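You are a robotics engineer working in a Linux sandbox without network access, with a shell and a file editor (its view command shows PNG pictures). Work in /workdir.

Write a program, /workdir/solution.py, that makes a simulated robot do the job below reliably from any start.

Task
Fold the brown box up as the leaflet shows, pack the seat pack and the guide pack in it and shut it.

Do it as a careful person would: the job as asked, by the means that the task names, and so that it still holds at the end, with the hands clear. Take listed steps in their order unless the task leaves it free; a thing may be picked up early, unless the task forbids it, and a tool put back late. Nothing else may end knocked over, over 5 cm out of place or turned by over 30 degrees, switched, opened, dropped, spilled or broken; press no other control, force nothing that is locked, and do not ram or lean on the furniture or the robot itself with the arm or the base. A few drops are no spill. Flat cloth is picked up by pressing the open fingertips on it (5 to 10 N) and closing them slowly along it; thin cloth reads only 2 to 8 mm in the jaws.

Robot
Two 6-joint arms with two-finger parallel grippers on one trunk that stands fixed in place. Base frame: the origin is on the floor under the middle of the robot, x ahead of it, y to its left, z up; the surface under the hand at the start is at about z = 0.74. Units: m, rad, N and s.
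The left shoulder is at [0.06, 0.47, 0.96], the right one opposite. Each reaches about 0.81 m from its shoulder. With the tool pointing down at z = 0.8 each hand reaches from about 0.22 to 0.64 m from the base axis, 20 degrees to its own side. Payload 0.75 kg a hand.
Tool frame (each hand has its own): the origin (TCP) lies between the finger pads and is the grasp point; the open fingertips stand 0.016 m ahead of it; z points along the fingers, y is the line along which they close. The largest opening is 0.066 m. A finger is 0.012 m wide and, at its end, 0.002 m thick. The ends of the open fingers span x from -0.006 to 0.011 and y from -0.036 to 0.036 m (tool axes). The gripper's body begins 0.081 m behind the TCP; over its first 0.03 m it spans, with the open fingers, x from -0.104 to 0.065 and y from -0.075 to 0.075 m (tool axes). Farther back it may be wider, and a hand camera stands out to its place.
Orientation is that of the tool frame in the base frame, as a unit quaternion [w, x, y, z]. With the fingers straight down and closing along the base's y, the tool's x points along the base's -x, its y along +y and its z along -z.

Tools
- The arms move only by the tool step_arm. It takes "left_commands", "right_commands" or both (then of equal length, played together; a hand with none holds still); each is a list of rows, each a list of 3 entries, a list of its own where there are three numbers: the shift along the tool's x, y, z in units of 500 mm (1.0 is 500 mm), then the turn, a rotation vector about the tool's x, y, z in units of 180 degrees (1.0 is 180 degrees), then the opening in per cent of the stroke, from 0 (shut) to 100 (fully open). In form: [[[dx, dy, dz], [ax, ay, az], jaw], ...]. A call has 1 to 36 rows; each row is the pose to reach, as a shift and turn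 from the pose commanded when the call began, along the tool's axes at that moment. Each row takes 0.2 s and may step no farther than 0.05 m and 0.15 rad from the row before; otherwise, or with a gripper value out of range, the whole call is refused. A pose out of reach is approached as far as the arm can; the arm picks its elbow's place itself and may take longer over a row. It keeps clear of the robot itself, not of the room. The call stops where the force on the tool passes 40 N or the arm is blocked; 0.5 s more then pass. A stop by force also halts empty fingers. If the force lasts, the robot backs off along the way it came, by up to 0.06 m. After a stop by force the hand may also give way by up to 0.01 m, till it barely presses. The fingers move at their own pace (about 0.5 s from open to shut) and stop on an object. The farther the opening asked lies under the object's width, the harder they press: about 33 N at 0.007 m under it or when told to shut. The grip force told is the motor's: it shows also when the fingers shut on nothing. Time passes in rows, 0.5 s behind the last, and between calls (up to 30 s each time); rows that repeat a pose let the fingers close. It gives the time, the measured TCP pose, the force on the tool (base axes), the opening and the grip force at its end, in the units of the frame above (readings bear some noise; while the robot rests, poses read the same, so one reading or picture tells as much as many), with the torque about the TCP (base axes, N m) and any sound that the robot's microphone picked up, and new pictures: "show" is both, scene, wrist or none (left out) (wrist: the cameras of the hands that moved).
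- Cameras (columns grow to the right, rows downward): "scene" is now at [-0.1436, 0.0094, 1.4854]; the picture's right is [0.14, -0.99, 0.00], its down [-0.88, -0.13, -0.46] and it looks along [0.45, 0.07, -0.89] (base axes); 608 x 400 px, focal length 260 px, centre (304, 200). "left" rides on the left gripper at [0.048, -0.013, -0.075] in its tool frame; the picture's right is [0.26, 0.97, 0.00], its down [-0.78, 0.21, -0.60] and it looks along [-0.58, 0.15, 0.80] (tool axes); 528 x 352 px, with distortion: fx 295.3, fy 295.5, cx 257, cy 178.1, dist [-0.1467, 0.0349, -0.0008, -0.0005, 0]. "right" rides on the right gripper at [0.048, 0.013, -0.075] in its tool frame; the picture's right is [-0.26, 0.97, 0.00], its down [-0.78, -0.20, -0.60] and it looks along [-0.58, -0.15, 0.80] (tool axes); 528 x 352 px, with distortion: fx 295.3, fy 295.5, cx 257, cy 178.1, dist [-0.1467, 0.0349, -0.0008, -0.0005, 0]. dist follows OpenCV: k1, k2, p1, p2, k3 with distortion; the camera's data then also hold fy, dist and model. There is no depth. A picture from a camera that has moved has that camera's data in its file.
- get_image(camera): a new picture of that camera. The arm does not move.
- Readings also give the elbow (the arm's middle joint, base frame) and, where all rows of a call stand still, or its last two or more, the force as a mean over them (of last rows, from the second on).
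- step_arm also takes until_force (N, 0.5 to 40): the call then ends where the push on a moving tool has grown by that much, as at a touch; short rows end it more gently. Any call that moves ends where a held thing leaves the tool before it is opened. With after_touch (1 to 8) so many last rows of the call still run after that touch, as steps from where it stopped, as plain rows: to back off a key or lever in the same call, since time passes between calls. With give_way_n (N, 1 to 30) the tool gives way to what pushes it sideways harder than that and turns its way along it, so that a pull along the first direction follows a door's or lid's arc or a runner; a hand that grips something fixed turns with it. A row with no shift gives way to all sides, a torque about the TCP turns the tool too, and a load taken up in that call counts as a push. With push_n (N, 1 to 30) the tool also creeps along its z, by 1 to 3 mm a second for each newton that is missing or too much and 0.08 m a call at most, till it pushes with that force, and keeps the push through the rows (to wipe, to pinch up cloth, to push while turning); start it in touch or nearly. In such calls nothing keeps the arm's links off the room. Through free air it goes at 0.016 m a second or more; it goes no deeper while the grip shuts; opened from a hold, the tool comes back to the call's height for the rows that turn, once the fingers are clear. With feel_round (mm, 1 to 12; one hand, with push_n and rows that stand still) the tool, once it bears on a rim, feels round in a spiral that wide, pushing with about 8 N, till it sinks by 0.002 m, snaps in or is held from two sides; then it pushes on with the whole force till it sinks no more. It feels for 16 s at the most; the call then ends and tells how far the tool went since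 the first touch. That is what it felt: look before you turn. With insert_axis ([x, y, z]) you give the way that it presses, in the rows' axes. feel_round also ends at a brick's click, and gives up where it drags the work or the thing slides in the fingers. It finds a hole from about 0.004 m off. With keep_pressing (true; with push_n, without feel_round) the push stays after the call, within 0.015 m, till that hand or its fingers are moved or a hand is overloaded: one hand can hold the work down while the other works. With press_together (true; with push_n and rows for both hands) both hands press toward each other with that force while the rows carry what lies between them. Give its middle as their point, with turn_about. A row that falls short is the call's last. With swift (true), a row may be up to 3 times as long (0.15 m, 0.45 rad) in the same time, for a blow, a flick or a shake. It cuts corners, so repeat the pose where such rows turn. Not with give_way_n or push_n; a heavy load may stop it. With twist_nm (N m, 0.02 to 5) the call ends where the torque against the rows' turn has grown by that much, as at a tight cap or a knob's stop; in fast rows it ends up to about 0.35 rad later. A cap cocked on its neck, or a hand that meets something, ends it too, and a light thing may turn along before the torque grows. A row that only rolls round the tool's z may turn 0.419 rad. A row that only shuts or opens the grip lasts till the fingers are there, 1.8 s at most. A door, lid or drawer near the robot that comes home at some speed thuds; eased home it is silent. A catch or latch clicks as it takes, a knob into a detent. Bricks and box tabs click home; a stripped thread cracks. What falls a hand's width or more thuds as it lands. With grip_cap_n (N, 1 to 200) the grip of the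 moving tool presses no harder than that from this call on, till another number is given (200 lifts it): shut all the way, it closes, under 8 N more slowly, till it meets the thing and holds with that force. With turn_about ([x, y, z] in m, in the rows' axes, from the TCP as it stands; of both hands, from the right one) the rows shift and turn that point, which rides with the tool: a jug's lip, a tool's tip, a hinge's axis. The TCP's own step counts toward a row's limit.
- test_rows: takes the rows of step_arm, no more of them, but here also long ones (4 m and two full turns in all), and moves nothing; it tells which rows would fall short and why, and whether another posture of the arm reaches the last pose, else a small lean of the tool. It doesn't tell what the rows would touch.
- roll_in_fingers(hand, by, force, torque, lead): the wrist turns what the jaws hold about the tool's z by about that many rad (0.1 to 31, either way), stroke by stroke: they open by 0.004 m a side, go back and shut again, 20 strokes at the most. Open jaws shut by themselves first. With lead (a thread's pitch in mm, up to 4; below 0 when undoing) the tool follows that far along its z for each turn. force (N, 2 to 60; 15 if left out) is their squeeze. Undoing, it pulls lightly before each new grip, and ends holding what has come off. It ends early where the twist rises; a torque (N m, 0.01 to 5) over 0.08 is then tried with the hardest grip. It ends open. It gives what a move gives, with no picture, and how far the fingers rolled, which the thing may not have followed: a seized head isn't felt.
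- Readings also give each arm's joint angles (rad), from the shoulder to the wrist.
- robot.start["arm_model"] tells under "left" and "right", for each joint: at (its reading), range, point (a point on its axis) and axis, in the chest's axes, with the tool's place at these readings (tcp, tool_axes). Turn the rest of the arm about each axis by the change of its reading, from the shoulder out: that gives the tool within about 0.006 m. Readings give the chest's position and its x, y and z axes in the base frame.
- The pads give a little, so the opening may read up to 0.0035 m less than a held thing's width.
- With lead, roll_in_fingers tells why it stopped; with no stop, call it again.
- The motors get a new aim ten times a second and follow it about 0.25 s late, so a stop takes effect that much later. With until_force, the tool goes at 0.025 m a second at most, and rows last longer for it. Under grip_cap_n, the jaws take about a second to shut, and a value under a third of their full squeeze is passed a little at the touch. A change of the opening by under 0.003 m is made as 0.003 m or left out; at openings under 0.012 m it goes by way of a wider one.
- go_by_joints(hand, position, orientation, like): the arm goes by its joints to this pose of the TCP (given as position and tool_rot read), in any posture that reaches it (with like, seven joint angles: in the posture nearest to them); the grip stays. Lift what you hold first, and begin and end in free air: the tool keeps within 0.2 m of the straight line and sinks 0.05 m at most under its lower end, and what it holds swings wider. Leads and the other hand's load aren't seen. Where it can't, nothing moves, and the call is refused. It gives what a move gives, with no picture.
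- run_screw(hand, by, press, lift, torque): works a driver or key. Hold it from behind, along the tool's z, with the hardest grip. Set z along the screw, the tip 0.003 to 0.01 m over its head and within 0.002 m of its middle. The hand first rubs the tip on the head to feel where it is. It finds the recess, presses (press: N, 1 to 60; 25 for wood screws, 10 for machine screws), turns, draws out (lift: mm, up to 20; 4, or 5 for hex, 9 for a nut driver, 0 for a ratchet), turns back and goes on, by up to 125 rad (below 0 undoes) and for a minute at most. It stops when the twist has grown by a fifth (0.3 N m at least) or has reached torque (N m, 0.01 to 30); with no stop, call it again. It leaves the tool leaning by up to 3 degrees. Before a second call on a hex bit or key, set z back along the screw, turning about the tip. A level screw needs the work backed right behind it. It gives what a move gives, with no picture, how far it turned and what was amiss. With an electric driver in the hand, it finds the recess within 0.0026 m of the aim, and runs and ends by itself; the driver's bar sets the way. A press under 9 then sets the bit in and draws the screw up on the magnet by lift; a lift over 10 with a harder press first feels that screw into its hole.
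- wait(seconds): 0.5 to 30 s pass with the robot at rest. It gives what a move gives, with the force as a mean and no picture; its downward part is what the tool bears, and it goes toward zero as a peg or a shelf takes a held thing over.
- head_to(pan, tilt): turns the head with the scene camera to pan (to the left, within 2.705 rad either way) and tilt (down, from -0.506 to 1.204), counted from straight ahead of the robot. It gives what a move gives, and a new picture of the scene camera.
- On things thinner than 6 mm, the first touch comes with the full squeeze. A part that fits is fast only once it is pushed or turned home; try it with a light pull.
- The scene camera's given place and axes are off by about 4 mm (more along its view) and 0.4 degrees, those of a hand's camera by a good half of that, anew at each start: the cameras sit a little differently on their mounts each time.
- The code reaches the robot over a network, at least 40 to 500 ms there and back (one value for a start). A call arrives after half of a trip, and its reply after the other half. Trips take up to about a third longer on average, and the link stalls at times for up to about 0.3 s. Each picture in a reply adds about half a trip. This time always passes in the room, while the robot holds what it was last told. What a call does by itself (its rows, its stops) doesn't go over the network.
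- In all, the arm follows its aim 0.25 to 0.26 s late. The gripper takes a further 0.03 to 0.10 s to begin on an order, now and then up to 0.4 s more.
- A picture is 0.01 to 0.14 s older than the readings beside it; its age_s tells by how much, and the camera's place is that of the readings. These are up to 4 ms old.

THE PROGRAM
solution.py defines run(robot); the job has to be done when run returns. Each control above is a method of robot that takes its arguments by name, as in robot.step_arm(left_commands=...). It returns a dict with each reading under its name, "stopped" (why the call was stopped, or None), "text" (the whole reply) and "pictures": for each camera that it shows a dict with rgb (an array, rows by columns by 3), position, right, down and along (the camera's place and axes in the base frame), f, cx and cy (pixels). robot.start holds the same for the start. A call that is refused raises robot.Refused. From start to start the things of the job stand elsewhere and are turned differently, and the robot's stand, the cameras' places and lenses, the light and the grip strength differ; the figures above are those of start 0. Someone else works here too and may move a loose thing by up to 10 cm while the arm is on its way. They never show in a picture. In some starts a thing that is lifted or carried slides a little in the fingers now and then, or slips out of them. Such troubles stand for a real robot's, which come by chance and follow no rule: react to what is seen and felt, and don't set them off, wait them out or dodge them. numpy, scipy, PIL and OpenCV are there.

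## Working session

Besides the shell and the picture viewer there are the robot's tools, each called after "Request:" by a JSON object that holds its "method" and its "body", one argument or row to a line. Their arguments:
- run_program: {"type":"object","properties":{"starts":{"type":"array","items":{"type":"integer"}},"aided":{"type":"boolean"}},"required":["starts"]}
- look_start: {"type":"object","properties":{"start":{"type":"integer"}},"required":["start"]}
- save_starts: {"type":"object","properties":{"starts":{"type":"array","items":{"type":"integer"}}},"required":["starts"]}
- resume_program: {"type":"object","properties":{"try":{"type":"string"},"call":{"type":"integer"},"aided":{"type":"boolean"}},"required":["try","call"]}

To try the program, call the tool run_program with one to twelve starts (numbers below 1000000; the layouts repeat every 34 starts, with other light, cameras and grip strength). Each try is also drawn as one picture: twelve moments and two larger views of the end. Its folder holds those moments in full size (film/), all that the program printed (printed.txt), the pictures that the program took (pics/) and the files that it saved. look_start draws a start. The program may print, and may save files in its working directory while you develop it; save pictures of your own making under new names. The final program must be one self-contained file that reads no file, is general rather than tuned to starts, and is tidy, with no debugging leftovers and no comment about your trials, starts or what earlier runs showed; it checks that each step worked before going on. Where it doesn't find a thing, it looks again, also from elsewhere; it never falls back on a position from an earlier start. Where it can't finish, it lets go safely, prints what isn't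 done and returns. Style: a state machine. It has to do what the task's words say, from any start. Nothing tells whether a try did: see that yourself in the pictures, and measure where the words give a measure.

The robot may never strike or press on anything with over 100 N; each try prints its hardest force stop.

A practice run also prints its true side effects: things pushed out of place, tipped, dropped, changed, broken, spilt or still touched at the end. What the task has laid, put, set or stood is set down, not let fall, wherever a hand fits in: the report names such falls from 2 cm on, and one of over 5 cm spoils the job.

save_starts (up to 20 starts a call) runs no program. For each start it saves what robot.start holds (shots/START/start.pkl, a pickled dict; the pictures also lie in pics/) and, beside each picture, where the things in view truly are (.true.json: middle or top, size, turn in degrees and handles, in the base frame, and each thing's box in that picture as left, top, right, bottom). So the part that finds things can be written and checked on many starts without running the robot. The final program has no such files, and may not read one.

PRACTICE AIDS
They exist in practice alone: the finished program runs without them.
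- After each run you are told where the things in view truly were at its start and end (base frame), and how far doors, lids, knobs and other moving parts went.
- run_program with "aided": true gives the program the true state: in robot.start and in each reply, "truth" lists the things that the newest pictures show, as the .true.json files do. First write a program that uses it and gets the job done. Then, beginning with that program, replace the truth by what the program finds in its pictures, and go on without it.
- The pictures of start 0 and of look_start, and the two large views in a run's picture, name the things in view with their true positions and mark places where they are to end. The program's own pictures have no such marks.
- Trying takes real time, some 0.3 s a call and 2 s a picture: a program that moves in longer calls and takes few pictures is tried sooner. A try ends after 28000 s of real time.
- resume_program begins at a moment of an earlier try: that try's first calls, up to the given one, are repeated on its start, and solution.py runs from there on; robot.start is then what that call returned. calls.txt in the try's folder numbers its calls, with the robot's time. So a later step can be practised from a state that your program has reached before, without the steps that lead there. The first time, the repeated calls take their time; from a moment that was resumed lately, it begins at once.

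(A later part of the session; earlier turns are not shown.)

```bash
cd /workdir; cat src/b_arm.py src/d_rig.py
```

```text
# ---------------------------------------------------------------- the arms

JOINTS = [0, 1, 3, 4, 5, 6]                                # readings that belong to real joints
STIFFNESS = np.array([135., 215., 220., 30., 68., 20.])    # of the joints, N m per rad
STICKING = np.array([1, .2, .5, 1, 1, 1])                  # share of their friction met while pressing
SAG = .68                                                  # share of their mean lag that is due to weight
TIP = np.array([0.003, 0, 0.0172])                         # middle of the fingertips in the tool frame
FINGER = [(0, (-6, 5), (0, 2)), (-48, (-21, 14), (3, 23)), (-70, (-31, 24), (5, 27)), (-97, (-25, 15), (6, 27))]


def wrench(force):
    return np.r_[force, np.zeros(6 - len(force))]


def opening(gap):
    """Per cent of the stroke that leaves this many millimetres between the fingertips."""
    return float(np.clip((gap - 2) / .66, 0, 100))


class Chain:
    """Forward and inverse kinematics of one arm."""

    def __init__(self, start, hand):
        model = start['arm_model'][hand]
        chest, A = np.array(start['chest position']), np.array(start['chest axes']).T
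        self.zero, self.limits = np.array(model['at'])[JOINTS], np.array(model['range'])[JOINTS]
        self.points = np.array(model['point'])[JOINTS] @ A.T + chest
        self.axes = np.array([unit(axis) for axis in np.array(model['axis'])[JOINTS] @ A.T])
        self.tcp, self.tool = A @ model['tcp'] + chest, orthonormal(np.array(model['tool_axes']) @ A.T)
        p, R, points, axis = self.forward(np.zeros(6))
        up = axis[0] * np.sign(axis[0][2])
        self.mount = axes(up, np.cross(axis[1], up))
        self.signs = np.sign([axis[0] @ up, 1, axis[2] @ axis[1], axis[3] @ up, axis[4] @ axis[1], axis[5] @ up])
        self.shoulder, self.hand, self.rest = points[1], R.T @ (p - points[4]), self.mount.T @ R
        elbow = self.mount.T @ (points[2] - points[1])
        self.upper, self.fore = norm(elbow), norm(points[4] - points[2])
        self.bend = np.arctan2(elbow[0], elbow[2])

    def forward(self, q):
        """The TCP's pose, and a point on each joint's axis and that axis."""
        R, t, points, axis = np.eye(3), np.zeros(3), [], []
        for point, direction, angle in zip(self.points, self.axes, q - self.zero):
            points.append(R @ point + t)
            axis.append(R @ direction)
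            turn = turned(axis[-1] * angle)
            R, t = turn @ R, turn @ (t - points[-1]) + points[-1]
        return R @ self.tcp + t, R @ self.tool, np.array(points), np.array(axis)

    def jacobian(self, q, offset=FREE):
        p, R, points, axis = self.forward(q)
        return np.vstack([np.cross(axis, p + R @ offset - points).T, axis.T])

    def inverse(self, p, R, near=None):
        """Joint angles for a pose of the TCP, and by how much they miss it."""
        wrist = self.mount.T @ (p - R @ self.hand - self.shoulder)
        a, b = self.upper, self.fore
        d = min(norm(wrist), a + b)
        pan, slope = np.arctan2(wrist[1], wrist[0]), np.arctan2(np.hypot(*wrist[:2]), wrist[2])
        upper = slope - np.arccos(np.clip((a * a + d * d - b * b) / (2 * a * d), -1, 1))
        fore = slope + np.arccos(np.clip((b * b + d * d - a * a) / (2 * b * d), -1, 1))
        M = turned(-Y * fore) @ turned(-Z * pan) @ self.mount.T @ R @ self.rest.T
        twist, pitch, roll = np.arctan2(M[1, 2], M[0, 2]), np.arccos(np.clip(M[2, 2], -1, 1)), np.arctan2(M[2, 1], -M[2, 0])
        options = [wrap(np.array([pan, upper - self.bend, fore - upper + self.bend, twist + flip, pitch * sign, roll + flip]))
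                   * self.signs for flip, sign in ((0, 1), (np.pi, -1))]
        if near is None:
            q = min(options, key=lambda c: abs(c[3]) + 9 * (abs(c[5]) > 3))
        else:
            q = min(options, key=lambda c: np.abs(wrap(c - near)).sum())
        beyond = np.maximum(np.maximum(self.limits[:, 0] - q, q - self.limits[:, 1]), 0).sum()
        return q, norm(wrist) - d + .2 * beyond


class Arm:
    """One arm: its readings, its last command, and how both differ from where its fingertips are."""

    def __init__(self, start, name):
        self.name, self.chain = name, Chain(start, name)
        self.offset = np.zeros(6)                                   # true joint angles less their readings
        self.low = np.radians([-.25, 0, -.2, -.3, -.3, -.4])        # how far the joints rest from their aims
        self.high = np.radians([.25, .5, .8, .3, .35, .4])
        self.read(start)
        self.jaw = 100.
        self.settle()

    def read(self, reply):
        w, x, y, z = reply[self.name + '_tool_rot']
        place, turn = np.array(reply[self.name + '_position']), Rotation.from_quat([x, y, z, w]).as_matrix()
        self.width, self.load = reply[self.name + '_width'] * 1e3, np.array(reply[self.name + '_contact_force'])
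        q = np.array(reply[self.name + '_joint angles'])[JOINTS]
        p, R = self.chain.forward(q)[:2]
        weight = np.repeat([1e4, 7e2], 3)
        error = np.r_[place - p, rotvec(turn @ R.T)]
        A = np.vstack([self.chain.jacobian(q) * weight[:, None], np.eye(6) * 1e3])
        self.q = q + np.linalg.lstsq(A, np.r_[weight * error, np.zeros(6)], rcond=None)[0]

    def settle(self):
        """After a stop the robot commands the measured pose, raised by the arm's sag."""
        self.command = self.chain.forward(self.q - SAG * self.slack(self.q)[0])[:2]
        self.goal, self.drag, self.force = self.q, np.zeros(6), np.zeros(6)

    def pose(self, q=None):
        """Where the fingertips truly are."""
        p, R = self.chain.forward((self.q if q is None else q) + self.offset)[:2]
        return p + R @ TIP, R

    def aim(self):
        return self.pose(self.goal)

    def solve(self, p, R, near=None):
        q, miss = self.chain.inverse(p - R @ TIP, R, None if near is None else near + self.offset)
        return q - self.offset, miss

    def reach(self, p, R, near=None):
        q, miss = self.solve(p, R, near)
        if miss > 1e-3:
            raise Trouble('the %s hand cannot reach %s' % (self.name, p.round(3)))
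        return q

    def reach_of(self, p, R):
        """How far the wrist is from the shoulder."""
        return norm(p - R @ (TIP + self.chain.hand) - self.chain.shoulder)

    def margin(self, poses):
        """How far (rad) a path keeps from the joints' limits and from a stretched wrist."""
        q, worst = None, 1.
        for p, R in poses:
            last, (q, miss) = q, self.solve(p, R, q)
            room = np.minimum(q - self.chain.limits[:, 0], self.chain.limits[:, 1] - q).min()
            jump = 0 if last is None else np.abs(q - last).max()
            worst = min(worst, room - 20 * miss, abs(q[4]) - .15, 2 - jump)
        return worst

    def slack(self, q):
        """Middle and half width of the lag that sag and friction leave in each joint."""
        chain, high = self.chain, self.high.copy()
        high[1] += .077 * (chain.upper * np.sin(q[1] + chain.bend) + chain.fore * np.sin(q[1] + q[2]))
        return (self.low + high) / 2, (high - self.low) / 2

    def commands(self, rows):
        """The TCP commands that bring the fingertips through these rows with their forces."""
        q, out = self.goal if self.force.any() else self.q, []
        for p, R, jaw, force in rows:
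            last, q = q, self.reach(p, R, q)
            if force[2] < -7:
                self.drag = np.clip((q - last) / np.radians(.3), -1, 1) * STICKING
            else:
                self.drag = np.clip(self.drag + (q - last) / np.radians(.12), -1, 1)
            middle, half = self.slack(q)
            spring = self.chain.jacobian(q + self.offset, TIP).T @ wrench(force) / STIFFNESS
            out.append((*self.chain.forward(q - middle + self.drag * half + spring)[:2], jaw))
        self.goal, self.force = q, wrench(rows[-1][3])
        return out

    def learn(self, before):
        """After a move through free air, note how far each joint that moved has lagged."""
        middle, half = self.slack(self.q)
        lag = self.q - self.chain.inverse(*self.command, self.q)[0] - middle + self.drag * half
        moved = (self.goal - before) * self.drag > np.radians(.6)
        for j in np.flatnonzero(moved & (np.abs(self.drag) == 1)):
            if j not in (3, 5) or abs(self.q[4]) > .5:
                (self.low if self.drag[j] > 0 else self.high)[j] += .3 * np.clip(lag[j], -.005, .005)

    def solids(self):
        """The hand's parts as convex solids in the base frame."""
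        half, camera = self.width / 2, 13 if self.name == RIGHT else -13
        parts = [np.vstack([cuboid(xs, [s * (half + y) for y in ys], [z]) for z, xs, ys in FINGER[i:i + 2]])
                 for s in (1, -1) for i in range(3)]
        parts += [cuboid((-34, 24), (-75, 75), (-130, -97)), cuboid((-109, -30), (-24, 24), (-158, -106)),
                  cuboid((-35, 25), (-27, 27), (-235, -130)), cuboid((24, 60), (camera - 11, camera + 11), (-102, -82))]
        p, R = self.pose()
        return [part @ R.T * 1e-3 + p for part in parts]

    def links(self):
        points, block = self.chain.forward(self.q + self.offset)[2], cuboid(*[(-.035, .035)] * 3)
        return [np.r_[block + points[i], block + points[j]] for i, j in ((1, 2), (2, 4))]



# ---------------------------------------------------------------- moving

class Path:
    """Rows for one hand: the pose of its fingertips, their opening and the force that they exert."""

    def __init__(self, hand):
        self.hand, self.rows = hand, []
        (self.p, self.R), self.jaw, self.force = hand.aim(), hand.jaw, hand.force

    def add(self, p, R, jaw=None, force=FREE):
        self.p, self.R, self.jaw, self.force = p, R, self.jaw if jaw is None else jaw, wrench(force)
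        self.rows.append((p, R, self.jaw, self.force))
        return self

    def through(self, rows):
        for row in rows:
            self.add(*row)
        return self

    def stay(self, count, jaw=None):
        return self.through([(self.p, self.R, jaw, self.force)] * count)

    def to(self, p=None, R=None, jaw=None, force=FREE, step=.02, turn=.1):
        """A straight line, along which the force changes too."""
        p0, R0, force0 = self.p, self.R, self.force
        shift, twist = FREE if p is None else p - p0, FREE if R is None else rotvec(R @ R0.T)
        change = wrench(force) - force0
        rows = max(norm(shift) / step, norm(twist) / turn, norm(change) / 4, .1)
        return self.through((p0 + shift * k, turned(twist * k) @ R0, jaw, force0 + change * k)
                            for k in steps(0, 1, 1 / rows))

    def by(self, shift, **options):
        return self.to(self.p + shift, **options)

    def back(self, distance, **options):
        return self.by(-self.R[:, 2] * distance, **options)

    def swing(self, p, R, jaw):
        """A straight line on which the hand turns the way round that its joints allow."""
        hand, p0 = self.hand, self.p
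        first, last = hand.reach(self.p, self.R, hand.goal), hand.reach(p, R)
        rows = max(np.abs(last - first).max() / .12, norm(p - self.p) / .035, .1)
        return self.through((p0 + (p - p0) * k, hand.pose(first + (last - first) * k)[1], jaw)
                            for k in steps(0, 1, 1 / rows))

    def play(self, free=False, laden=False, **options):
        """The robot stops both hands when card slides out from between the fingers, and when the
        joints' friction and a firm press add up to its limit. Neither is a fault: the rest is
        played all the same, after a stop by force more lightly."""
        hand, other = self.hand, self.hand.other
        rows, before, held = self.rows, hand.q, other.path().stay(1).rows
        for stops in range(5):
            both = {hand: rows, other: held} if stops and held[0][3].any() else {hand: rows}
            stop = hand.rig.send(both, **({} if stops else options))
            if not stop:
                return hand.learn(before) if free and not stops else None
            row, reason = stop
            pressing = max(norm(force[:3]) for *_, force in rows[max(row - 2, 0):row + 1] + held) > 8
            if not ('left the tool' in reason and not laden or 'force' in reason and pressing):
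                break
            ease = .85 if 'force' in reason else 1
            rows = [(*place, force * ease) for *place, force in rows[max(row - 2, 0):]]
        raise Trouble(reason)


class Hand(Arm):
    """An arm that can be moved."""

    def __init__(self, rig, name):
        super().__init__(rig.robot.start, name)
        self.rig, self.side = rig, 1 if name == LEFT else -1

    @property
    def other(self):
        return self.rig.hands[RIGHT if self.name == LEFT else LEFT]

    def path(self):
        return Path(self)

    def jump(self, p, R):
        """Go by the joints through free air. The robot and this program then agree on the command."""
        q = self.reach(p, R)
        command = self.chain.forward(q - self.slack(q)[0])[:2]
        x, y, z, w = Rotation.from_matrix(command[1]).as_quat().tolist()
        for _ in range(3):
            reply = self.rig.call('go_by_joints', hand=self.name, position=command[0].tolist(),
                                  orientation=[w, x, y, z], like=np.insert(q, 2, 0).tolist())
            if not reply['stopped']:
                self.settle()
                self.command, self.goal = command, q
                return
        raise Trouble('the %s hand was stopped: %s' % (self.name, reply['stopped']))

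    def split(self, commands):
        """The same way in steps that the robot takes, each with the number of its row."""
        out, (p0, R0) = [], self.command
        for row, (p, R, jaw) in enumerate(commands):
            twist = rotvec(R @ R0.T)
            count = max(norm(p - p0) / .049, norm(twist) / .148, .1)
            out += [(p0 + (p - p0) * k, turned(twist * k) @ R0, jaw, row) for k in steps(0, 1, 1 / count)]
            p0, R0 = p, R
        return out

    def relative(self, commands):
        """These commands as the robot wants them. The last is the hand's command from now on."""
        (p0, R0), self.command, self.jaw = self.command, commands[-1][:2], commands[-1][2]
        return [[((p - p0) @ R0 / .5).tolist(), (rotvec(R0.T @ R) / np.pi).tolist(), float(jaw)]
                for p, R, jaw, _ in commands]

    def track(self, rows, lead=FREE, chunk=3):
        """Play rows a few at a time; a lead over them takes up what the fingertips lag. Gives that lead."""
        for i in range(0, len(rows), chunk):
            part = rows[i:i + chunk]
            self.path().through((p + lead, *rest) for p, *rest in part).play()
            lead = lead + .7 * (part[-1][0] - self.pose()[0])
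            lead = lead * .02 / max(norm(lead), .02)
        return lead

    def travel(self, p, R, jaw, height, **options):
        """Up to this height, across and down. Wide turns of the wrist are made on the hand's own side."""
        def raised(point):
            return np.r_[point[:2], max(point[2], height)]

        def aside(point):
            return np.array([point[0], self.side * max(self.side * point[1], .18), max(point[2], height + .04)])
        path = self.path()
        path.to(raised(path.p))
        if np.abs(self.reach(p, R) - self.goal)[3:].max() > .5:
            path.to(aside(path.p), step=.035).swing(aside(p), R, jaw)
        path.to(raised(p), R, jaw, step=.035).to(p).play(free=True, **options)


class Rig:
    """The robot with its hands, cameras and microphone."""

    def __init__(self, robot):
        self.robot, self.clicks, self.balances = robot, 0, {}
        self.hands = {name: Hand(self, name) for name in HANDS}

    def call(self, tool, **arguments):
        try:
            reply = getattr(self.robot, tool)(**arguments)
        except self.robot.Refused as refusal:
            raise Trouble('%s was refused: %s' % (tool, refusal))
        if 'left_position' in reply:
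            for hand in self.hands.values():
                hand.read(reply)
                if reply['stopped']:
                    hand.settle()
        self.clicks += reply['text'].count('click')
        return reply

    def send(self, rows, **options):
        """Play the rows of one hand or of both. If that is stopped, gives the first hand's row and why."""
        plans = {hand: hand.split(hand.commands(rows[hand])) for hand in rows}
        count = max(map(len, plans.values()))
        plans = {hand: plan + plan[-1:] * (count - len(plan)) for hand, plan in plans.items()}
        for first in range(0, count, 36):
            parts = {hand.name + '_commands': hand.relative(plan[first:first + 36]) for hand, plan in plans.items()}
            reply = self.call('step_arm', **parts, **options)
            if reply['stopped']:
                row = re.search(r'in row (\d+)', reply['stopped'])
                at = min(first + (int(row[1]) if row else 36), count) - 1
                return next(iter(plans.values()))[at][3], reply['stopped']
            if 'out of reach' in reply['text']:
                raise Trouble('a pose is out of reach')
        return None

    def look(self, camera):
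        picture = self.call('get_image', camera=camera)['pictures'][camera]
        view = View(camera, picture, self.hands.get(camera), self.balances.get(camera))
        self.balances[camera] = view.balance
        return view

    def wait(self, seconds):
        self.call('wait', seconds=seconds)
```

```bash
cd /workdir; cat src/e_bench.py
```

```text
# ---------------------------------------------------------------- skills

class Bench:
    """The robot at its table: finding things, going to them, gripping them and moving the box about."""

    def __init__(self, robot):
        self.rig = Rig(robot)
        self.left, self.right = self.hands = self.rig.hands[LEFT], self.rig.hands[RIGHT]
        self.box = Thing('brown box', blank_panels(), (1, 0))
        self.packs = [pack('seat pack', 78, 42, 24, (-1, -2)), pack('guide pack', 60, 46, 20, (2, 3))]
        self.sight = Sight(self.rig.hands, [self.box] + self.packs)

    # Looking

    def see(self, thing, *hands, shift=.002, turn=1., creases=(), yaws=(0,)):
        """Fit a thing, near where it was, to new pictures from the head and these hands."""
        views = [self.rig.look(camera) for camera in [SCENE] + [hand.name for hand in hands]]
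        self.sight.loosen(thing, shift, turn, creases)
        guesses = [{**shape, 'yaw': thing['yaw'] + yaw} for yaw in yaws for shape in thing.shapes]
        if shift > .01:
            guesses = self.sight.search(thing, views[0], guesses)[:5]
        if not self.sight.fit(thing, views, guesses):
            self.sight.known.discard(thing)
            raise Trouble('the %s is not where it was' % thing.name)
        self.sight.known.add(thing)

    def find(self, thing):
        """Search the whole table for a thing, from the head and, failing that, from elsewhere."""
        for camera, pan in ((SCENE, None), (SCENE, .25), (SCENE, -.25), (LEFT, 0), (RIGHT, None)):
            if pan is not None:
                self.rig.call('head_to', pan=pan, tilt=1.1)
                self.sight.remount(SCENE)
            if camera != SCENE:
                self.watch(self.rig.hands[camera])
            if self.sight.locate(thing, self.rig.look(camera)):
                return
        raise Trouble('the %s is not to be seen' % thing.name)

    def survey(self, shift=.005, turn=3., **options):
        """Take both hands off the box and measure it with all three cameras."""
        for hand in self.hands:
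            self.watch(hand)
        self.see(self.box, *self.hands, shift=shift, turn=turn, **options)

    # Going about

    def headroom(self, hand):
        """The height at which a hand passes over all that stands up on its side of the box."""
        corners = np.vstack([self.box.but(shape).corners() for shape in self.box.shapes])
        if hand is self.left:
            corners = corners[self.box.local(corners)[:, 1] > -75]
        return max(corners[:, 2].max(), TABLE + .02) + .045

    def travel(self, hand, p, R, jaw=100, **options):
        hand.travel(p, R, jaw, self.headroom(hand), **options)

    def park(self, hand):
        """Out of the head's view."""
        hand.jump(np.array([.3, hand.side * .42, 1.]), leaning(-hand.side * 30, 0))

    def watch(self, hand):
        """Clear of the box, with the hand's camera on it."""
        y = hand.side * np.clip(hand.side * self.box['y'] + .32, .15, .45)
        p = np.array([.34, y, .94])
        if norm(hand.aim()[0] - p) > .02:
            self.travel(hand, p, leaning(-hand.side * 75, 0))

    def approach(self, hand, thing, plan, jaw, back=.04, **options):
        """Go to just short of a planned pose and look again. Gives the pose as it is planned now."""
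        p, R = plan()
        self.travel(hand, p - R[:, 2] * back, R, jaw, **options)
        self.see(thing, hand)
        p, R = plan()
        return hand.path().to(p - R[:, 2] * back * .75, R), p

    def press(self, hand, plan, force):
        """Press both open fingertips down. On flat card that tells how high they truly are."""
        path, p = self.approach(hand, self.box, plan, 100)
        path.to(p + Z * .012).to(p, step=.005).to(force=-Z * force).stay(1).play()
        miss = hand.pose()[0][2] - p[2]
        if abs(miss) > .008:
            raise Trouble('the %s fingertips are not on the card' % hand.name)
        if p[2] < TABLE + .01:
            self.sight.touch(hand, miss)
            hand.goal = hand.q

    def lift(self, hand, height=.07):
        hand.path().to(*hand.pose()).by(Z * .01, step=.005).by(Z * (height - .01)).play()

    def grip(self, hand, thing, plan, width, jaw=45, back=.04, cap=25):
        path, p = self.approach(hand, thing, plan, jaw, back, grip_cap_n=cap)
        path.to(p, step=.01).stay(7, jaw=0).play()
        self.check_grip(hand, width)

    def check_grip(self, hand, width):
        if not width[0] < hand.width < width[1]:
            raise Trouble('the %s hand reads a width of %.1f mm' % (hand.name, hand.width))

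    def release(self, hand, jaw=35, back=.05):
        hand.path().to().stay(3, jaw).back(back, step=.012).play()

    # Moving the box

    def on_floor(self, u, v, azimuth, tilt):
        """A plan for fingertips on the card, in the box's own axes."""
        return lambda: (self.box.at(u, v, 1 + 5.7 * abs(sind(tilt))), self.box.R @ leaning(azimuth, tilt))

    def lies_at(self, place, tolerance=1.):
        box = self.box
        miss = box['x'] - place[0], box['y'] - place[1], wrap(box['yaw'] - place[2], 180)
        return (np.abs(miss) < np.array([.01, .02, 5]) * tolerance).all()

    def slide(self, place, tolerance=1.):
        """Drag the box to a place (x, y, yaw) with the right hand's fingertips."""
        box, hand = self.box, self.right
        for _ in range(4):
            if self.lies_at(place, tolerance):
                return
            goal, v = box.placed(*place), -10 if box['side+'] > 45 else CENTROID
            plans = [self.on_floor(0, v, azimuth, tilt) for tilt in (10, 0, 20, 30) for azimuth in (90, 0, 180, 270)]
            plan = max(plans, key=lambda plan: min(hand.margin([plan(), box.carried(plan(), goal)]), .25))
            self.press(hand, plan, 15)
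            for _ in range(3):
                self.drag(hand, goal)
                if self.lies_at(place, .7 * tolerance) or hand.margin([box.carried(hand.pose(), goal)]) < .15:
                    break
            self.lift(hand)
            self.see(box, hand, shift=.004, turn=2)
        if not self.lies_at(place, 2 * tolerance):
            raise Trouble('the box does not slide to its place')

    def drag(self, hand, goal):
        """Card follows a turn of the fingertips only while it slides, so they go to and fro as they turn."""
        box, (p0, R0), down = self.box, hand.pose(), hand.force[:3]
        shift, turn = box.carried((p0, R0), goal)[0] - p0, wrap(goal['yaw'] - box['yaw'], 180)
        strokes = int(max(abs(turn) / 18 - norm(shift) / .15 + .8, 0))
        path, across = hand.path(), unit(R0[:, 0] * [1, 1, 0])
        across *= -np.sign((spin(Z, turn / 2) @ across) @ [.5, 1, 0])
        for k in steps(0, 1, 1 / (norm(shift) / .01 + 14 * strokes + 2)):
            p = p0 + shift * k + spin(Z, turn * k) @ across * .035 * (1 - cosd(360 * strokes * k))
            path.add(p, spin(Z, turn * k) @ R0, force=down + .35 * norm(down) * (p - path.p) / (norm(p - path.p) + .001))
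        path.stay(1).play()
        hand.path().to(*hand.pose(), force=down).stay(1).play()
        box.follow((p0, R0), hand.pose())
        self.see(box, shift=.02, turn=3 + abs(turn) / 2, yaws=-turn * steps(-.1, 1, 6 / max(abs(turn), 6)))

    def clamp(self, hand, u, tilt):
        """Grip the double front wall from above."""
        def plan():
            return self.box.at(u, 68.2, 22 + 5.5 * abs(sind(tilt))), self.box.R @ leaning(0, tilt)
        self.grip(hand, self.box, plan, (6.5, 11), jaw=50, cap=200)

    def steer(self, hand, place):
        """Take the clamped box to a place and hold it down there."""
        box, start = self.box, hand.pose()
        hand.path().to(*box.carried(hand.aim(), box.placed(*place)), step=.012, turn=.06).to(force=-Z * 6).stay(1).play()
        box.follow(start, hand.pose())
        self.check_grip(hand, (6.5, 11))
```

```bash
cd /workdir; sed -n 1,270p src/f_job.py
```

```text
# ---------------------------------------------------------------- the folds

# Views of the blank: the hand's roll, the azimuth and size of its tilt, the camera's distance.
VIEWS = [(0, 56, -10, .27), (56, 56, -15, .26), (110, 56, 0, .24), (60, 140, 15, .22),
         (20, -20, 10, .22), (150, 56, 10, .22), (90, 56, 5, .2)]
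# Curling the inner wall over: lean, gap, height and lead of the jaws, force inward and down.
CURL = [(58, 64, 31, 0, 4, 0), (58, 52, 25, 0, 4, 2), (47, 46, 21, 0, 5, 3), (35, 42, 18, 0, 6, 4),
        (29, 37, 15, 1, 6, 4), (22, 27, 13, 2, 6, 4), (14, 20, 13, 3, 5, 4), (3, 13, 13, 3, 3, 3), (0, 9, 13, 2, 2, 2)]
BEND = 112
ROLL = 'front', 'top', 'inner'
LATCHED = dict(zip(ROLL, (90, 88, 92)))
SPRUNG = [dict(zip(ROLL, angles)) for angles in ((20, 3, 58), (45, 5, 58), (52, 40, 70))]
AFTER_LATCH = 'seat_front', 'crease_back', 'fold_lid', 'pack'
PACKING = .37, .03, 0
ON_CARD = 1, 4                                             # widths that the jaws read on one thickness
STEPS = {'look': 'finding the things', 'raise_sides': 'raising the sides', 'fold_ears': 'folding the ears in',
         'latch_front': 'latching the front wall', 'crease_back': 'raising the back wall',
         'fold_lid': "folding the lid's wings and flap", 'pack': 'packing the packs', 'shut': 'shutting the lid'}


class Pinch:
    """Raising a side with one hand: one fingertip holds the floor down at a depth inside the
    crease, while the other pushes on the side's edge and the hand tips over. It is worked out
    in the plane across the crease."""

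    HEIGHT = 43

    def __init__(self, box, end):
        self.out, self.axis = box.R @ X * end, box.R @ Y * -end
        self.origin, self.R = box.at(end * 81.5, -20), box.R @ leaning(90, 0)
        self.angle = box['side' + END[end]]
        self.tip = -1.8 if self.angle < 10 else -1
        self.depth = min(63 - self.edge(self.angle)[0], self.HEIGHT - 2)
        self.wide = min(68, self.edge(self.angle)[0] + self.depth + 7)

    def edge(self, angle):
        return self.HEIGHT * polar(angle) + 1.5 * polar(angle - 90)

    def inner(self, tip):
        return np.array([-self.depth, 1 + 2 * sind(max(tip, 0))])

    def contact(self, angle, tip):
        """How far up the outer finger the side's edge lies."""
        return (self.edge(angle) - self.inner(tip)) @ polar(tip + 90)

    def gap(self, angle, tip):
        if angle - tip < 85:
            return (self.edge(angle) - self.inner(tip)) @ polar(tip) - .079 * max(self.contact(angle, tip), 0)
        return (1.5 - polar(angle - 90) @ self.inner(tip)) / (polar(angle - 90) @ polar(tip))

    def row(self, tip, gap, down=0., push=0., lead=0., up=0.):
        out, height = self.inner(tip) + gap / 2 * polar(tip)
        moment = np.cross(self.out * gap / 2e3 * cosd(tip), Z * down)
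        return (self.origin + (self.out * out + Z * (height + up)) * 1e-3, spin(self.axis, tip) @ self.R,
                opening(gap - lead), np.r_[-Z * down - self.out * push, moment])

    def course(self, goal):
        """Tips of the hand and angles of the side: first with the edge sticking to the outer
        finger, then with it sliding up that finger."""
        course, angle = [(self.tip, self.angle)], self.angle
        for tip in steps(self.tip, 36, 2.15):
            angles = np.arange(angle, tip + 90, .25)
            angle = min(angles, key=lambda a: abs(self.contact(a, tip) - self.contact(*course[0][::-1])))
            course.append((tip, angle))
            if angle >= goal:
                return course, []
        return course, [(tip, a) for a in steps(angle, goal, 5)] if angle - tip > 36 else []


class Job(Bench):
    """The state machine. Each state checks its own work and gives the name of the next."""

    def look(self):
        for hand in self.hands:
            self.park(hand)
        for thing in [self.box] + self.packs:
            if thing not in self.sight.known:
                self.find(thing)
        return self.pending

    def calibrate(self):
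        """Learn the joints' offsets and the cameras' mounts from several views of the flat blank."""
        for hand in self.hands:
            for roll, azimuth, tilt, distance in VIEWS:
                R = spin(np.r_[polar(-hand.side * azimuth - 90), 0], tilt) @ leaning(-hand.side * roll, 0)
                camera, along = R @ [.045, -hand.side * .013, -.092], R @ unit([-.5, hand.side * .13, .86])
                p = self.box.at(0, -30) - along * distance - camera
                while hand.reach_of(p, R) > .53:
                    p = p + unit((hand.chain.shoulder - p) * [1, 1, 0]) * .015
                hand.path().to(np.maximum(p, [.29, -1, 0]), R, step=.03).play(free=True)
                self.see(self.box, hand, shift=0, turn=0)
            self.park(hand)
        return 'clear_table'

    def clear_table(self):
        """Move packs that lie where the box is to be folded."""
        for item in self.packs:
            self.see(item, shift=.005, turn=3)
        for item, other in sorted(itertools.permutations(self.packs), key=lambda pair: self.crowding(*pair)):
            if item['y'] < .21 or self.crowding(item, other) > -.06:
                spots = [item.placed(x, y, 90) for y in (.25, .28) for x in np.arange(.33, .5, .02)]
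                spot = max(spots, key=lambda spot: min(norm(spot.middle - other.middle), .1) * 10
                           - norm(spot.middle - item.middle))
                self.carry(item, lambda: spot, .03)
                self.see(item, self.left, shift=.004, turn=4)
        self.park(self.left)
        return 'turn_blank'

    @staticmethod
    def crowding(item, other):
        """How near the other pack comes to the fingers that grip this one."""
        return -min(norm(item.at(0, side * 33) - other.middle) for side in (1, -1))

    def carry(self, item, goal, height):
        """Pick a pack up and set it down where goal() has it, at this height over the table."""
        hand, width = self.left, item.size[1] * 1e3
        widths = width - 5, width + 3

        def take(azimuth, tilt, roll, _):
            return item.middle + Z * (.007 - item.size[2] / 2), item.R @ leaning(azimuth, tilt) @ spin(X, roll)

        def put(azimuth, tilt, _, flip):
            place = goal()
            return place.middle + Z * (.007 - item.size[2] / 2), place.R @ leaning(azimuth + flip, tilt)

        def ease(way):
            twist = hand.solve(*take(*way))[0][5] - hand.solve(*put(*way))[0][5]
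            return (min(hand.margin([take(*way)]), hand.margin([put(*way)]), .3)
                    - abs(way[1]) / 500 - abs(way[2]) / 100 - abs(twist) / 100)
        way = max(itertools.product((0, 180), (0, 12, -12, 24, -24, 36, -36), (0, 9, -9), (0, 180)), key=ease)
        self.grip(hand, item, lambda: take(*way), widths, jaw=opening(width + 18), back=.06, cap=15)
        self.sight.known.discard(item)
        try:
            self.hover(hand, *put(*way), height)
            self.check_grip(hand, widths)
            self.see(self.box, hand)
            self.set_down(hand, *put(*way), widths)
        except Trouble:
            if widths[0] < hand.width < widths[1]:
                self.hover(hand, *take(*way), height)
                self.set_down(hand, *take(*way), widths)
            raise
        item.state = goal().state
        self.sight.known.add(item)

    def hover(self, hand, p, R, height):
        """Carry a pack to over a pose, no higher than it has to be."""
        path = hand.path()
        path.to(np.r_[path.p[:2], max(path.p[2], TABLE + .037)], step=.008)
        path.swing(np.r_[(path.p + p)[:2] / 2, TABLE + .007 + height], R, 0).to(np.r_[p[:2], path.p[2]]).play(laden=True)

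    def set_down(self, hand, p, R, widths):
        path = hand.path()
        path.to(np.r_[p[:2], path.p[2]], R).to(p, step=.006).to(force=-Z * 3).stay(2).play(laden=True)
        self.check_grip(hand, widths)
        hand.path().to().stay(3, opening(widths[1] + 6)).by(Z * .075, step=.012).play()

    def turn_blank(self):
        """Bring the blank's front wall round to the left, where the table leaves most room for that."""
        box = self.box
        if abs(wrap(box['yaw'], 180)) > 70:
            room = self.sight.clearance(self.rig.look(SCENE), box)
            usable = (PLAN[..., 0] > .36) & (PLAN[..., 0] < .48) & (PLAN[..., 1] > -.52) & (PLAN[..., 1] < -.15)
            spot = PLAN[usable][np.argmax(np.minimum(room, .26)[usable] + .02 * PLAN[usable][:, 1])]
            for yaw in np.linspace(wrap(box['yaw'], 180), 0, 4):
                self.slide((*(spot + spin(Z, yaw) @ Y * -CENTROID * 1e-3)[:2], yaw), 2)
        return 'raise_sides'

    def raise_sides(self):
        """A raised side is seen nearly edge on, so its angle is then taken from how card springs back."""
        box = self.box
        for end, sign in END.items():
            for _ in range(8):
                if box['side' + sign] > 76:
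                    break
                self.slide((.4, -.11, 0), 1.5)
                self.pinch(end)
            else:
                raise Trouble('a side does not stay up')
            rest = {'side' + sign: 85, 'front ear' + sign: -4, 'back ear' + sign: -4}
            box.state.update(rest)
            self.sight.loosen(box, creases=dict(zip(rest, (1, 3, 3))))
        return 'fold_ears'

    def pinch(self, end):
        """One stroke at a side. The last bends it far over and holds it, for card springs back."""
        hand, box, name = self.right, self.box, 'side' + END[end]

        def plan():
            pinch = Pinch(box, end)
            return pinch.row(pinch.tip, pinch.wide)[:2]
        last, down = box[name] > 45, 17
        most, cap = (4, 8) if box[name] > 5 else (7, 10.5)
        path, p = self.approach(hand, box, plan, opening(Pinch(box, end).wide), .03 + .043 * sind(box[name]), grip_cap_n=cap)
        pinch = Pinch(box, end)
        path.to(p + Z * .01, jaw=opening(pinch.wide), step=.008).to(p, step=.005)
        path.through(pinch.row(pinch.tip, pinch.wide, down * k) for k in (.3, .6, 1, 1)).play()
        pinch.origin[2] += hand.pose()[0][2] - p[2]
        down += np.clip(19 - hand.load[2], 0, 7)
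        box.shapes = [{name: angle} for angle in np.arange(max(box[name], 0), 100, 20)]

        def row(tip, angle, share=1.):
            push = min(most, max(4, most - (tip - 10) / 2.5)) * np.clip((45 - angle + tip) / 20, 0, 1)
            return pinch.row(tip, pinch.gap(angle, tip), down, push * share, np.clip((60 - angle + tip) / 3, 1, 16) * share)
        sticking, sliding = pinch.course(141 if last else 115)
        hand.path().add(*pinch.row(pinch.tip, pinch.wide - 3, down)).through(
            row(*sticking[0], share) for share in (0, .3, .8, 1, 1, 1)).play()
        for part, force in ((sticking[:8], cap), (sticking[8:], 8), (sliding, 13)):
            if part:
                hand.path().through(row(*point) for point in part).play(grip_cap_n=force)
        if last:
            self.rig.wait(30)
        tip = sticking[-1][0]
        path = hand.path().through(pinch.row(tip, gap, down * .6) for gap in steps(hand.width + 2, 68, 4))
        path.through(pinch.row(tip, 68, down * k, up=up) for k, up in ((.6, 0), (.3, 0), (0, 3), (0, 12), (0, 30), (0, 50)))
        path.by(Z * .03).to(R=pinch.R).play()
        ears = {edge + ' ear' + END[end]: 5 for edge in ('front', 'back')}
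        self.see(box, hand, shift=.02, turn=4, creases=ears)

    def crease(self, name, spot, grip, top, jaw, back, others):
        """Grip a panel by its faces, bend it far over, hold it there and bring it to where it will stay."""
        hand, box, rest = self.right, self.box, .59 * top

        def pose(angles):
            bent = box.but(angles)
            return bent.at(*spot, on=name), bent.frame(name)[0] @ grip
        self.grip(hand, box, lambda: pose({}), ON_CARD, jaw, back)
        box.shapes = [{name: angle} for angle in np.linspace(box[name], rest, 4)]
        hand.path().through(pose({name: angle, **others(angle)}) for angle in steps(box[name], top, 6.5)).stay(1).play()
        self.check_grip(hand, ON_CARD)
        self.rig.wait(10)
        bent = {name: top, **others(top)}
        end = box.but({name: rest})
        hand.path().through(pose({key: bent[key] + (end[key] - bent[key]) * k for key in bent})
                            for k in steps(0, 1, 7 / (top - rest))).play()
        self.check_grip(hand, ON_CARD)
        self.release(hand, 32, max(back, .05))
        box.state[name], box.shapes = rest, [{}]

    def fold_ears(self):
        box = self.box
        self.slide((.39, -.19, 0))
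        self.watch(self.right)
        self.press(self.left, self.on_floor(0, 151, 90, -37), 12)
        for edge, toward in (('front', 1), ('back', -1)):
            for end in (1, -1):
                name, side = edge + ' ear' + END[end], 'side' + END[end]
                if box[name] < 75:
                    self.crease(name, (end * 108.5, toward * 100), axes(-end * X, end * toward * Y), 146, 70, .035,
                                lambda angle: {side: min(84, box[side])})
                    self.sight.loosen(box, creases={name: 3, side: 3})
        self.lift(self.left)
        self.watch(self.left)
        return 'crease_front'

    def tip_over(self, hand, toward, angle, lean, seconds):
        """Tip the box by its side toward the front or the back, so that the table bends what lies there."""
        box, grip = self.box, spin(Z, toward * lean) @ axes(X, toward * Y)
        self.grip(hand, box, lambda: (box.at(-99, toward * 46, on='side-'), box.frame('side-')[0] @ grip), ON_CARD)
        box.shapes = [{'front' if toward > 0 else 'back': angle * share} for share in (0, .2, .4)]
        (p, R), pivot = hand.aim(), box.at(0, toward * 71.6)

        def row(tip):
            turn = spin(box.R @ X, -toward * tip)
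            return pivot + turn @ (p - pivot) + Z * min(.004, tip * 3e-4), turn @ R
        hand.path().through(row(tip) for tip in steps(0, angle, 5)).play(laden=True)
        self.rig.wait(seconds)
        hand.path().through(row(tip) for tip in steps(angle, 0, 5)).play(laden=True)
```

```bash
cd /workdir; sed -n 271,530p src/f_job.py
```

```text
        self.release(hand)

    def crease_front(self):
        """Lift the front wall off the table, so that a finger gets under its edge."""
        box = self.box
        self.slide((.385, -.04, 0))
        self.watch(self.right)
        if box['front'] < 9:
            self.tip_over(self.left, 1, 62, 0, 4)
            self.survey(creases={'top': 1.5, 'inner': 1.5})
        if box['front'] < 7:
            raise Trouble('the front wall lies flat')
        return 'crease_inner'

    def crease_inner(self):
        """Bend the inner wall alone, with the front wall down on the table. Else the wall's top takes
        most of the bend, and the tabs jam on the floor before they reach their slots."""
        hand, box = self.left, self.box

        def pose(front, inner):
            bent = box.but(dict(front=front, top=0, inner=inner))
            return bent.at(-25, 148, on='inner'), bent.frame('inner')[0] @ axes(-Y, -X)
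        if box['top'] + box['inner'] < 45:
            front = box['front'] / 3
            inner = max(48 - front, box['inner'] + 2 * front)
            self.grip(hand, box, lambda: pose(front, inner), ON_CARD, jaw=55)
            box.shapes = [dict(front=20, top=3, inner=angle) for angle in (0, 20, 40, 60)]
            path = hand.path()
            for k in steps(0, 1, .07):
                path.add(*pose(front * max(1 - 4 * k, 0), inner + (BEND - inner) * k), force=-Z * min(20 * k, 5))
            path.stay(1).play()
            self.check_grip(hand, ON_CARD)
            self.rig.wait(2)
            hand.path().through(pose(*k) for k in steps([0, BEND], [18, 60], 6)).play()
            self.release(hand)
            self.survey(creases={'front': 5})
        if box['top'] + box['inner'] < 45:
            raise Trouble('the inner wall has sprung back')
        return 'roll_front'

    def roll_front(self):
        """The outer finger pushes the front wall up, and the inner one curls the inner wall over and down."""
        hand, box = self.left, self.box
        self.press(self.right, self.on_floor(-20, -12, -90, -25), 16)

        def row(tip, lean, gap, lead, force):
            roll = np.interp(lean, [0, 30], [30, 0])
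            v, w = tip - polar(-lean) * gap / 2 + polar(90 - lean) * 5.5 * sind(roll)
            return (box.at(-30, 71.6 + v, w), box.R @ spin(X, -lean) @ leaning(0, roll), opening(gap - lead),
                    box.R @ np.r_[0, force])

        def upright(angle, out=0):
            tip = 50 * polar(angle) + 1.5 * polar(angle - 90) - np.interp(angle, [30, 70], [11, 19]) * polar(max(angle, 50))
            return row(np.maximum(tip + [out, 0], [0, 4]), np.interp(angle, [55, 90], [40, 58]), 64, 0,
                       polar(angle + 90) * np.interp(angle, [first + 5, 90], [0, 4]))

        def curl(lean, gap, height, lead, inward, down):
            return row([1.5, height], lean, gap, lead, [-inward, -down])
        first = min(box['front'], 66) - 5
        path, _ = self.approach(hand, box, lambda: upright(first, 8)[:2], 100, .06, grip_cap_n=200)
        box.shapes = SPRUNG + [LATCHED]
        path.to(*upright(first, 8)[:3], step=.01).through(upright(first, out) for out in (4, 0))
        path.through(upright(angle) for angle in steps(first, 90, 4)).play()
        for part in (CURL[:4], CURL[3:]):
            path = hand.path().through(curl(*k) for pair in zip(part, part[1:]) for k in np.linspace(*pair, 6)[1:])
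            path.stay(1).play()
            if hand.pose()[0][2] - path.p[2] > .013:
                raise Trouble('the fingers do not get down the front wall')
        self.check_grip(hand, (7, 15))
        box.state.update(front=90, top=56, inner=118)
        return 'latch_front'

    def latch_front(self):
        """One hand keeps the double wall together and draws it down, while the other presses
        on its top till the tabs click."""
        holder, presser, box = self.left, self.right, self.box
        holder.path().to(*holder.pose(), 0, -Z * 5).stay(3).play(grip_cap_n=7)
        self.lift(presser, .02)
        R = box.R @ spin(Y, 6) @ spin(X, 25) @ leaning(-65, 0)
        presser.path().to(box.at(55, -15, 70), R, 0).to(box.at(55, 60, 70)).play(grip_cap_n=10)
        box.shapes = [{}]
        try:
            self.see(box, presser, shift=.004, turn=2, creases={'front': 1, 'top': 6, 'inner': 8})
        finally:
            box.shapes = SPRUNG[1:] + [LATCHED]
        p, push, clicks = box.at(55, 66.5, 47.5), box.R @ [0, .25, -1], self.rig.clicks
        lead = presser.track([(p + Z * .005, R)] * 6, chunk=2) * [1, 1, 0]
        presser.path().to(p + lead).stay(1).play()
        presser.path().to(force=push * 12).stay(3).to(force=push * 18).stay(3).play()
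        for force in range(24, 32):
            if self.rig.clicks == clicks:
                presser.path().to(force=push * force).stay(1).play()
                holder.path().to(*holder.pose(), force=-Z * (force - 10)).stay(4).play(grip_cap_n=5)
        self.rig.wait(5)
        presser.path().to(force=push * 10).play()
        holder.path().to(*holder.pose()).play()
        self.release(holder, 50)
        presser.path().to(*presser.pose()).by(Z * .02, step=.007).to(box.at(55, -40, 100)).play()
        self.survey()
        if box['front'] < 80 or not self.rig.clicks:
            raise Trouble('the front wall has not latched')
        box.state.update(LATCHED)
        self.sight.loosen(box, creases=dict.fromkeys(ROLL, 1))
        return 'seat_front'

    def seat_front(self):
        """Press the wall's top flat, which takes the tabs to the bottom of their slots."""
        self.press(self.left, lambda: (self.box.at(0, 67, 45.5), self.box.R @ leaning(-90, -8)), 26)
        self.rig.wait(20)
        self.lift(self.left)
        self.watch(self.left)
        return 'crease_back'

    def crease_back(self):
        box = self.box
        if box['back'] < 25:
            self.slide((.385, -.055, 2), 1.5)
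            self.tip_over(self.right, -1, 78, 26, 15)
            self.survey(creases={'lid': 4})
        if box['back'] < 20:
            raise Trouble('the back wall lies flat')
        return 'fold_lid'

    def fold_lid(self):
        """The lid's wings and flap, with the box turned so that the right hand gets round each.
        The flap is bent less: by springing back against the front wall it keeps the lid shut."""
        box = self.box
        self.clamp(self.left, -30, 30)
        for end, yaw, raised in ((1, -10, 60), (-1, 20, 45)):
            name = 'wing' + END[end]
            if box[name] < 80:
                self.steer(self.left, (.385, -.09, yaw))
                self.crease(name, (end * 103, -219), spin(Z, end * 24) @ axes(Y, -X), 146, 45, .095,
                            lambda angle: {'back': np.interp(angle, [0, 40], [box['back'], raised])})
                self.check_crease(name, 76)
        if box['flap'] < 68:
            self.steer(self.left, (.385, -.11, 0))
            self.crease('flap', (0, -267), axes(Y, -X), 134, 45, .05,
                        lambda angle: {'back': np.interp(angle, [0, 144], [box['back'], 14])})
            box.state['back'] = 28
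            self.check_crease('flap', 68)
        self.steer(self.left, PACKING)
        self.release(self.left, 50)
        return 'pack'

    def check_crease(self, name, least):
        self.watch(self.right)
        self.see(self.box, *self.hands, creases={name: 8, 'back': 7, 'lid': 3})
        if self.box[name] < least:
            raise Trouble('the %s has sprung back' % name)

    def pack(self):
        box = self.box
        for item, u in zip(self.packs, (-31, 31)):
            def goal():
                return item.placed(*box.at(u, -4)[:2], box['yaw'] + 90).but({'z': TABLE + CARD + item.size[2] / 2})
            if not self.packed(item, u):
                self.watch(self.left)
                self.see(box, self.left, shift=.004, turn=2)
                self.see(item, shift=.005, turn=3)
                self.carry(item, goal, .054)
                self.sight.loosen(item, .004, 4)
                self.sight.fit(item, [self.rig.look(camera) for camera in (SCENE, LEFT)])
            if not self.packed(item, u):
                raise Trouble('the %s does not lie in its place' % item.name)
        return 'shut'

    def packed(self, item, u):
        """Whether a pack lies in its half of the box, clear of where the wings and the flap go."""
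        across, along, _ = (self.box.local(item.corners()) * [np.sign(u), 1, 1]).T
        return -3 < across.min() and across.max() < 70 and -65 < along.min() and along.max() < 50

    def on_lid(self, wall, angle, radius=115):
        """The pose of fingertips that push on the lid."""
        bent = self.box.but({'back': wall, 'lid': angle})
        R = bent.R @ leaning(90, 90 - np.interp(wall + angle, [20, 60, 90, 180], [22, 15, 15, 55]))
        return bent.at(0, -114.5 - radius, -1.5 - 5.5 * abs(bent.frame('lid')[0][:, 2] @ R[:, 0]), 'lid'), R

    def shut(self):
        """Press the lid home and keep it there until its creases have given."""
        hand, box = self.right, self.box
        if box['back'] + box['lid'] < 160:
            self.tuck()
        else:
            self.approach(hand, box, lambda: self.on_lid(90, 78), 100)[0].to(*self.on_lid(90, 78)).play()
        box.shapes = [dict(back=wall, lid=angle) for wall, angle in ((87, 94), (86, 88), (85, 74), (52, 55))]
        hand.path().through(self.on_lid(90, angle) for angle in steps(78, 93, 1.5)).to(force=-Z * 4).stay(2).play()
        if self.left.pose()[0][2] < TABLE + .05:
            self.left.path().by(box.R @ Y * .02, step=.005).back(.05).play()
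        self.rig.wait(30)
        self.rig.wait(30)
        hand.path().to(*hand.pose()).by(Z * .012, step=.002).by(Z * .06, step=.01).play()
        self.rig.wait(5)
        self.survey(creases={'flap': 5})
        if box['back'] + box['lid'] < 175.5:
            raise Trouble('the lid is not shut')
        return 'done'

    def tuck(self):
        """The right hand swings the lid over; the left holds the box and then pushes the flap in."""
        front, back, box = self.left, self.right, self.box
        self.press(front, lambda: (box.at(0, 64.6, 51), box.R @ leaning(90, -45)), 12)
        height, wall, angle = box.local(front.pose()[0])[2] + 3.5, box['back'], np.clip(box['lid'], 0, 60)
        path, p = self.approach(back, box, lambda: self.on_lid(wall - 5, angle, 125), 100)
        box.shapes = [dict(back=wall, lid=angle), dict(back=52, lid=max(angle, 25)), dict(back=52, lid=max(angle, 45))]
        path.to(p).through(self.on_lid(k, angle, np.interp(k, [wall, wall + 30], [125, 115])) for k in steps(wall, 90, 4.5))
        path.through(self.on_lid(90, k) for k in steps(angle, 62, 3)).play()
        if norm(back.pose()[0] - path.p) > .012:
            back.path().through(self.on_lid(90, k) for k in steps(50, angle, 6)).play()
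            raise Trouble('the wings do not go in')
        front.path().to(*front.pose()).to(box.at(0, 82, height), step=.005).play()
        lead = back.track([self.on_lid(90, k) for k in (64, 66, 68, 70, 71, 72)], chunk=2)
        front.track([(box.at(0, v, height), front.aim()[1]) for v in (76, 71, 66, 63, 61, 61)], chunk=2)
        back.track([self.on_lid(90, k) for k in (73.5, 75, 76.5, 78)], lead, chunk=4)
        front.path().to(box.at(0, 82, height), step=.008).to(box.at(0, 82, 30)).to(box.at(0, 78, 30)).play()

    def recover(self):
        """Let go and take stock. The failed state then starts afresh from what is seen."""
        self.let_go()
        if self.pending != 'calibrate':
            with contextlib.suppress(Trouble):
                self.survey(shift=.02, turn=5)
        else:
            self.sight.known.discard(self.box)
        if self.pending in ('roll_front', 'latch_front') or self.pending in AFTER_LATCH and self.box['front'] < 70:
            self.pending = 'crease_front'
        return 'look'

    def let_go(self):
        for hand in self.hands:
            if hand.pose()[0][2] < .92:
                with contextlib.suppress(Trouble):
                    self.release(hand, max(hand.jaw, 50))
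                with contextlib.suppress(Trouble):
                    self.lift(hand, max(.92 - hand.pose()[0][2], .02))

    def run(self, state='look'):
        self.pending, failures, done = 'calibrate', collections.Counter(), set()
        while state != 'done':
            if state not in ('look', 'recover'):
                self.pending = state
            try:
                last, state = state, getattr(self, state)()
                done.add(last)
            except Trouble as trouble:
                print('%s: %s' % (state, trouble))
                failures[state] += 1
                if failures[state] > 4:
                    self.let_go()
                    print('Not done: %s.' % ', '.join(text for name, text in STEPS.items() if name not in done))
                    return
                state = 'recover'


def run(robot):
    Job(robot).run()
```

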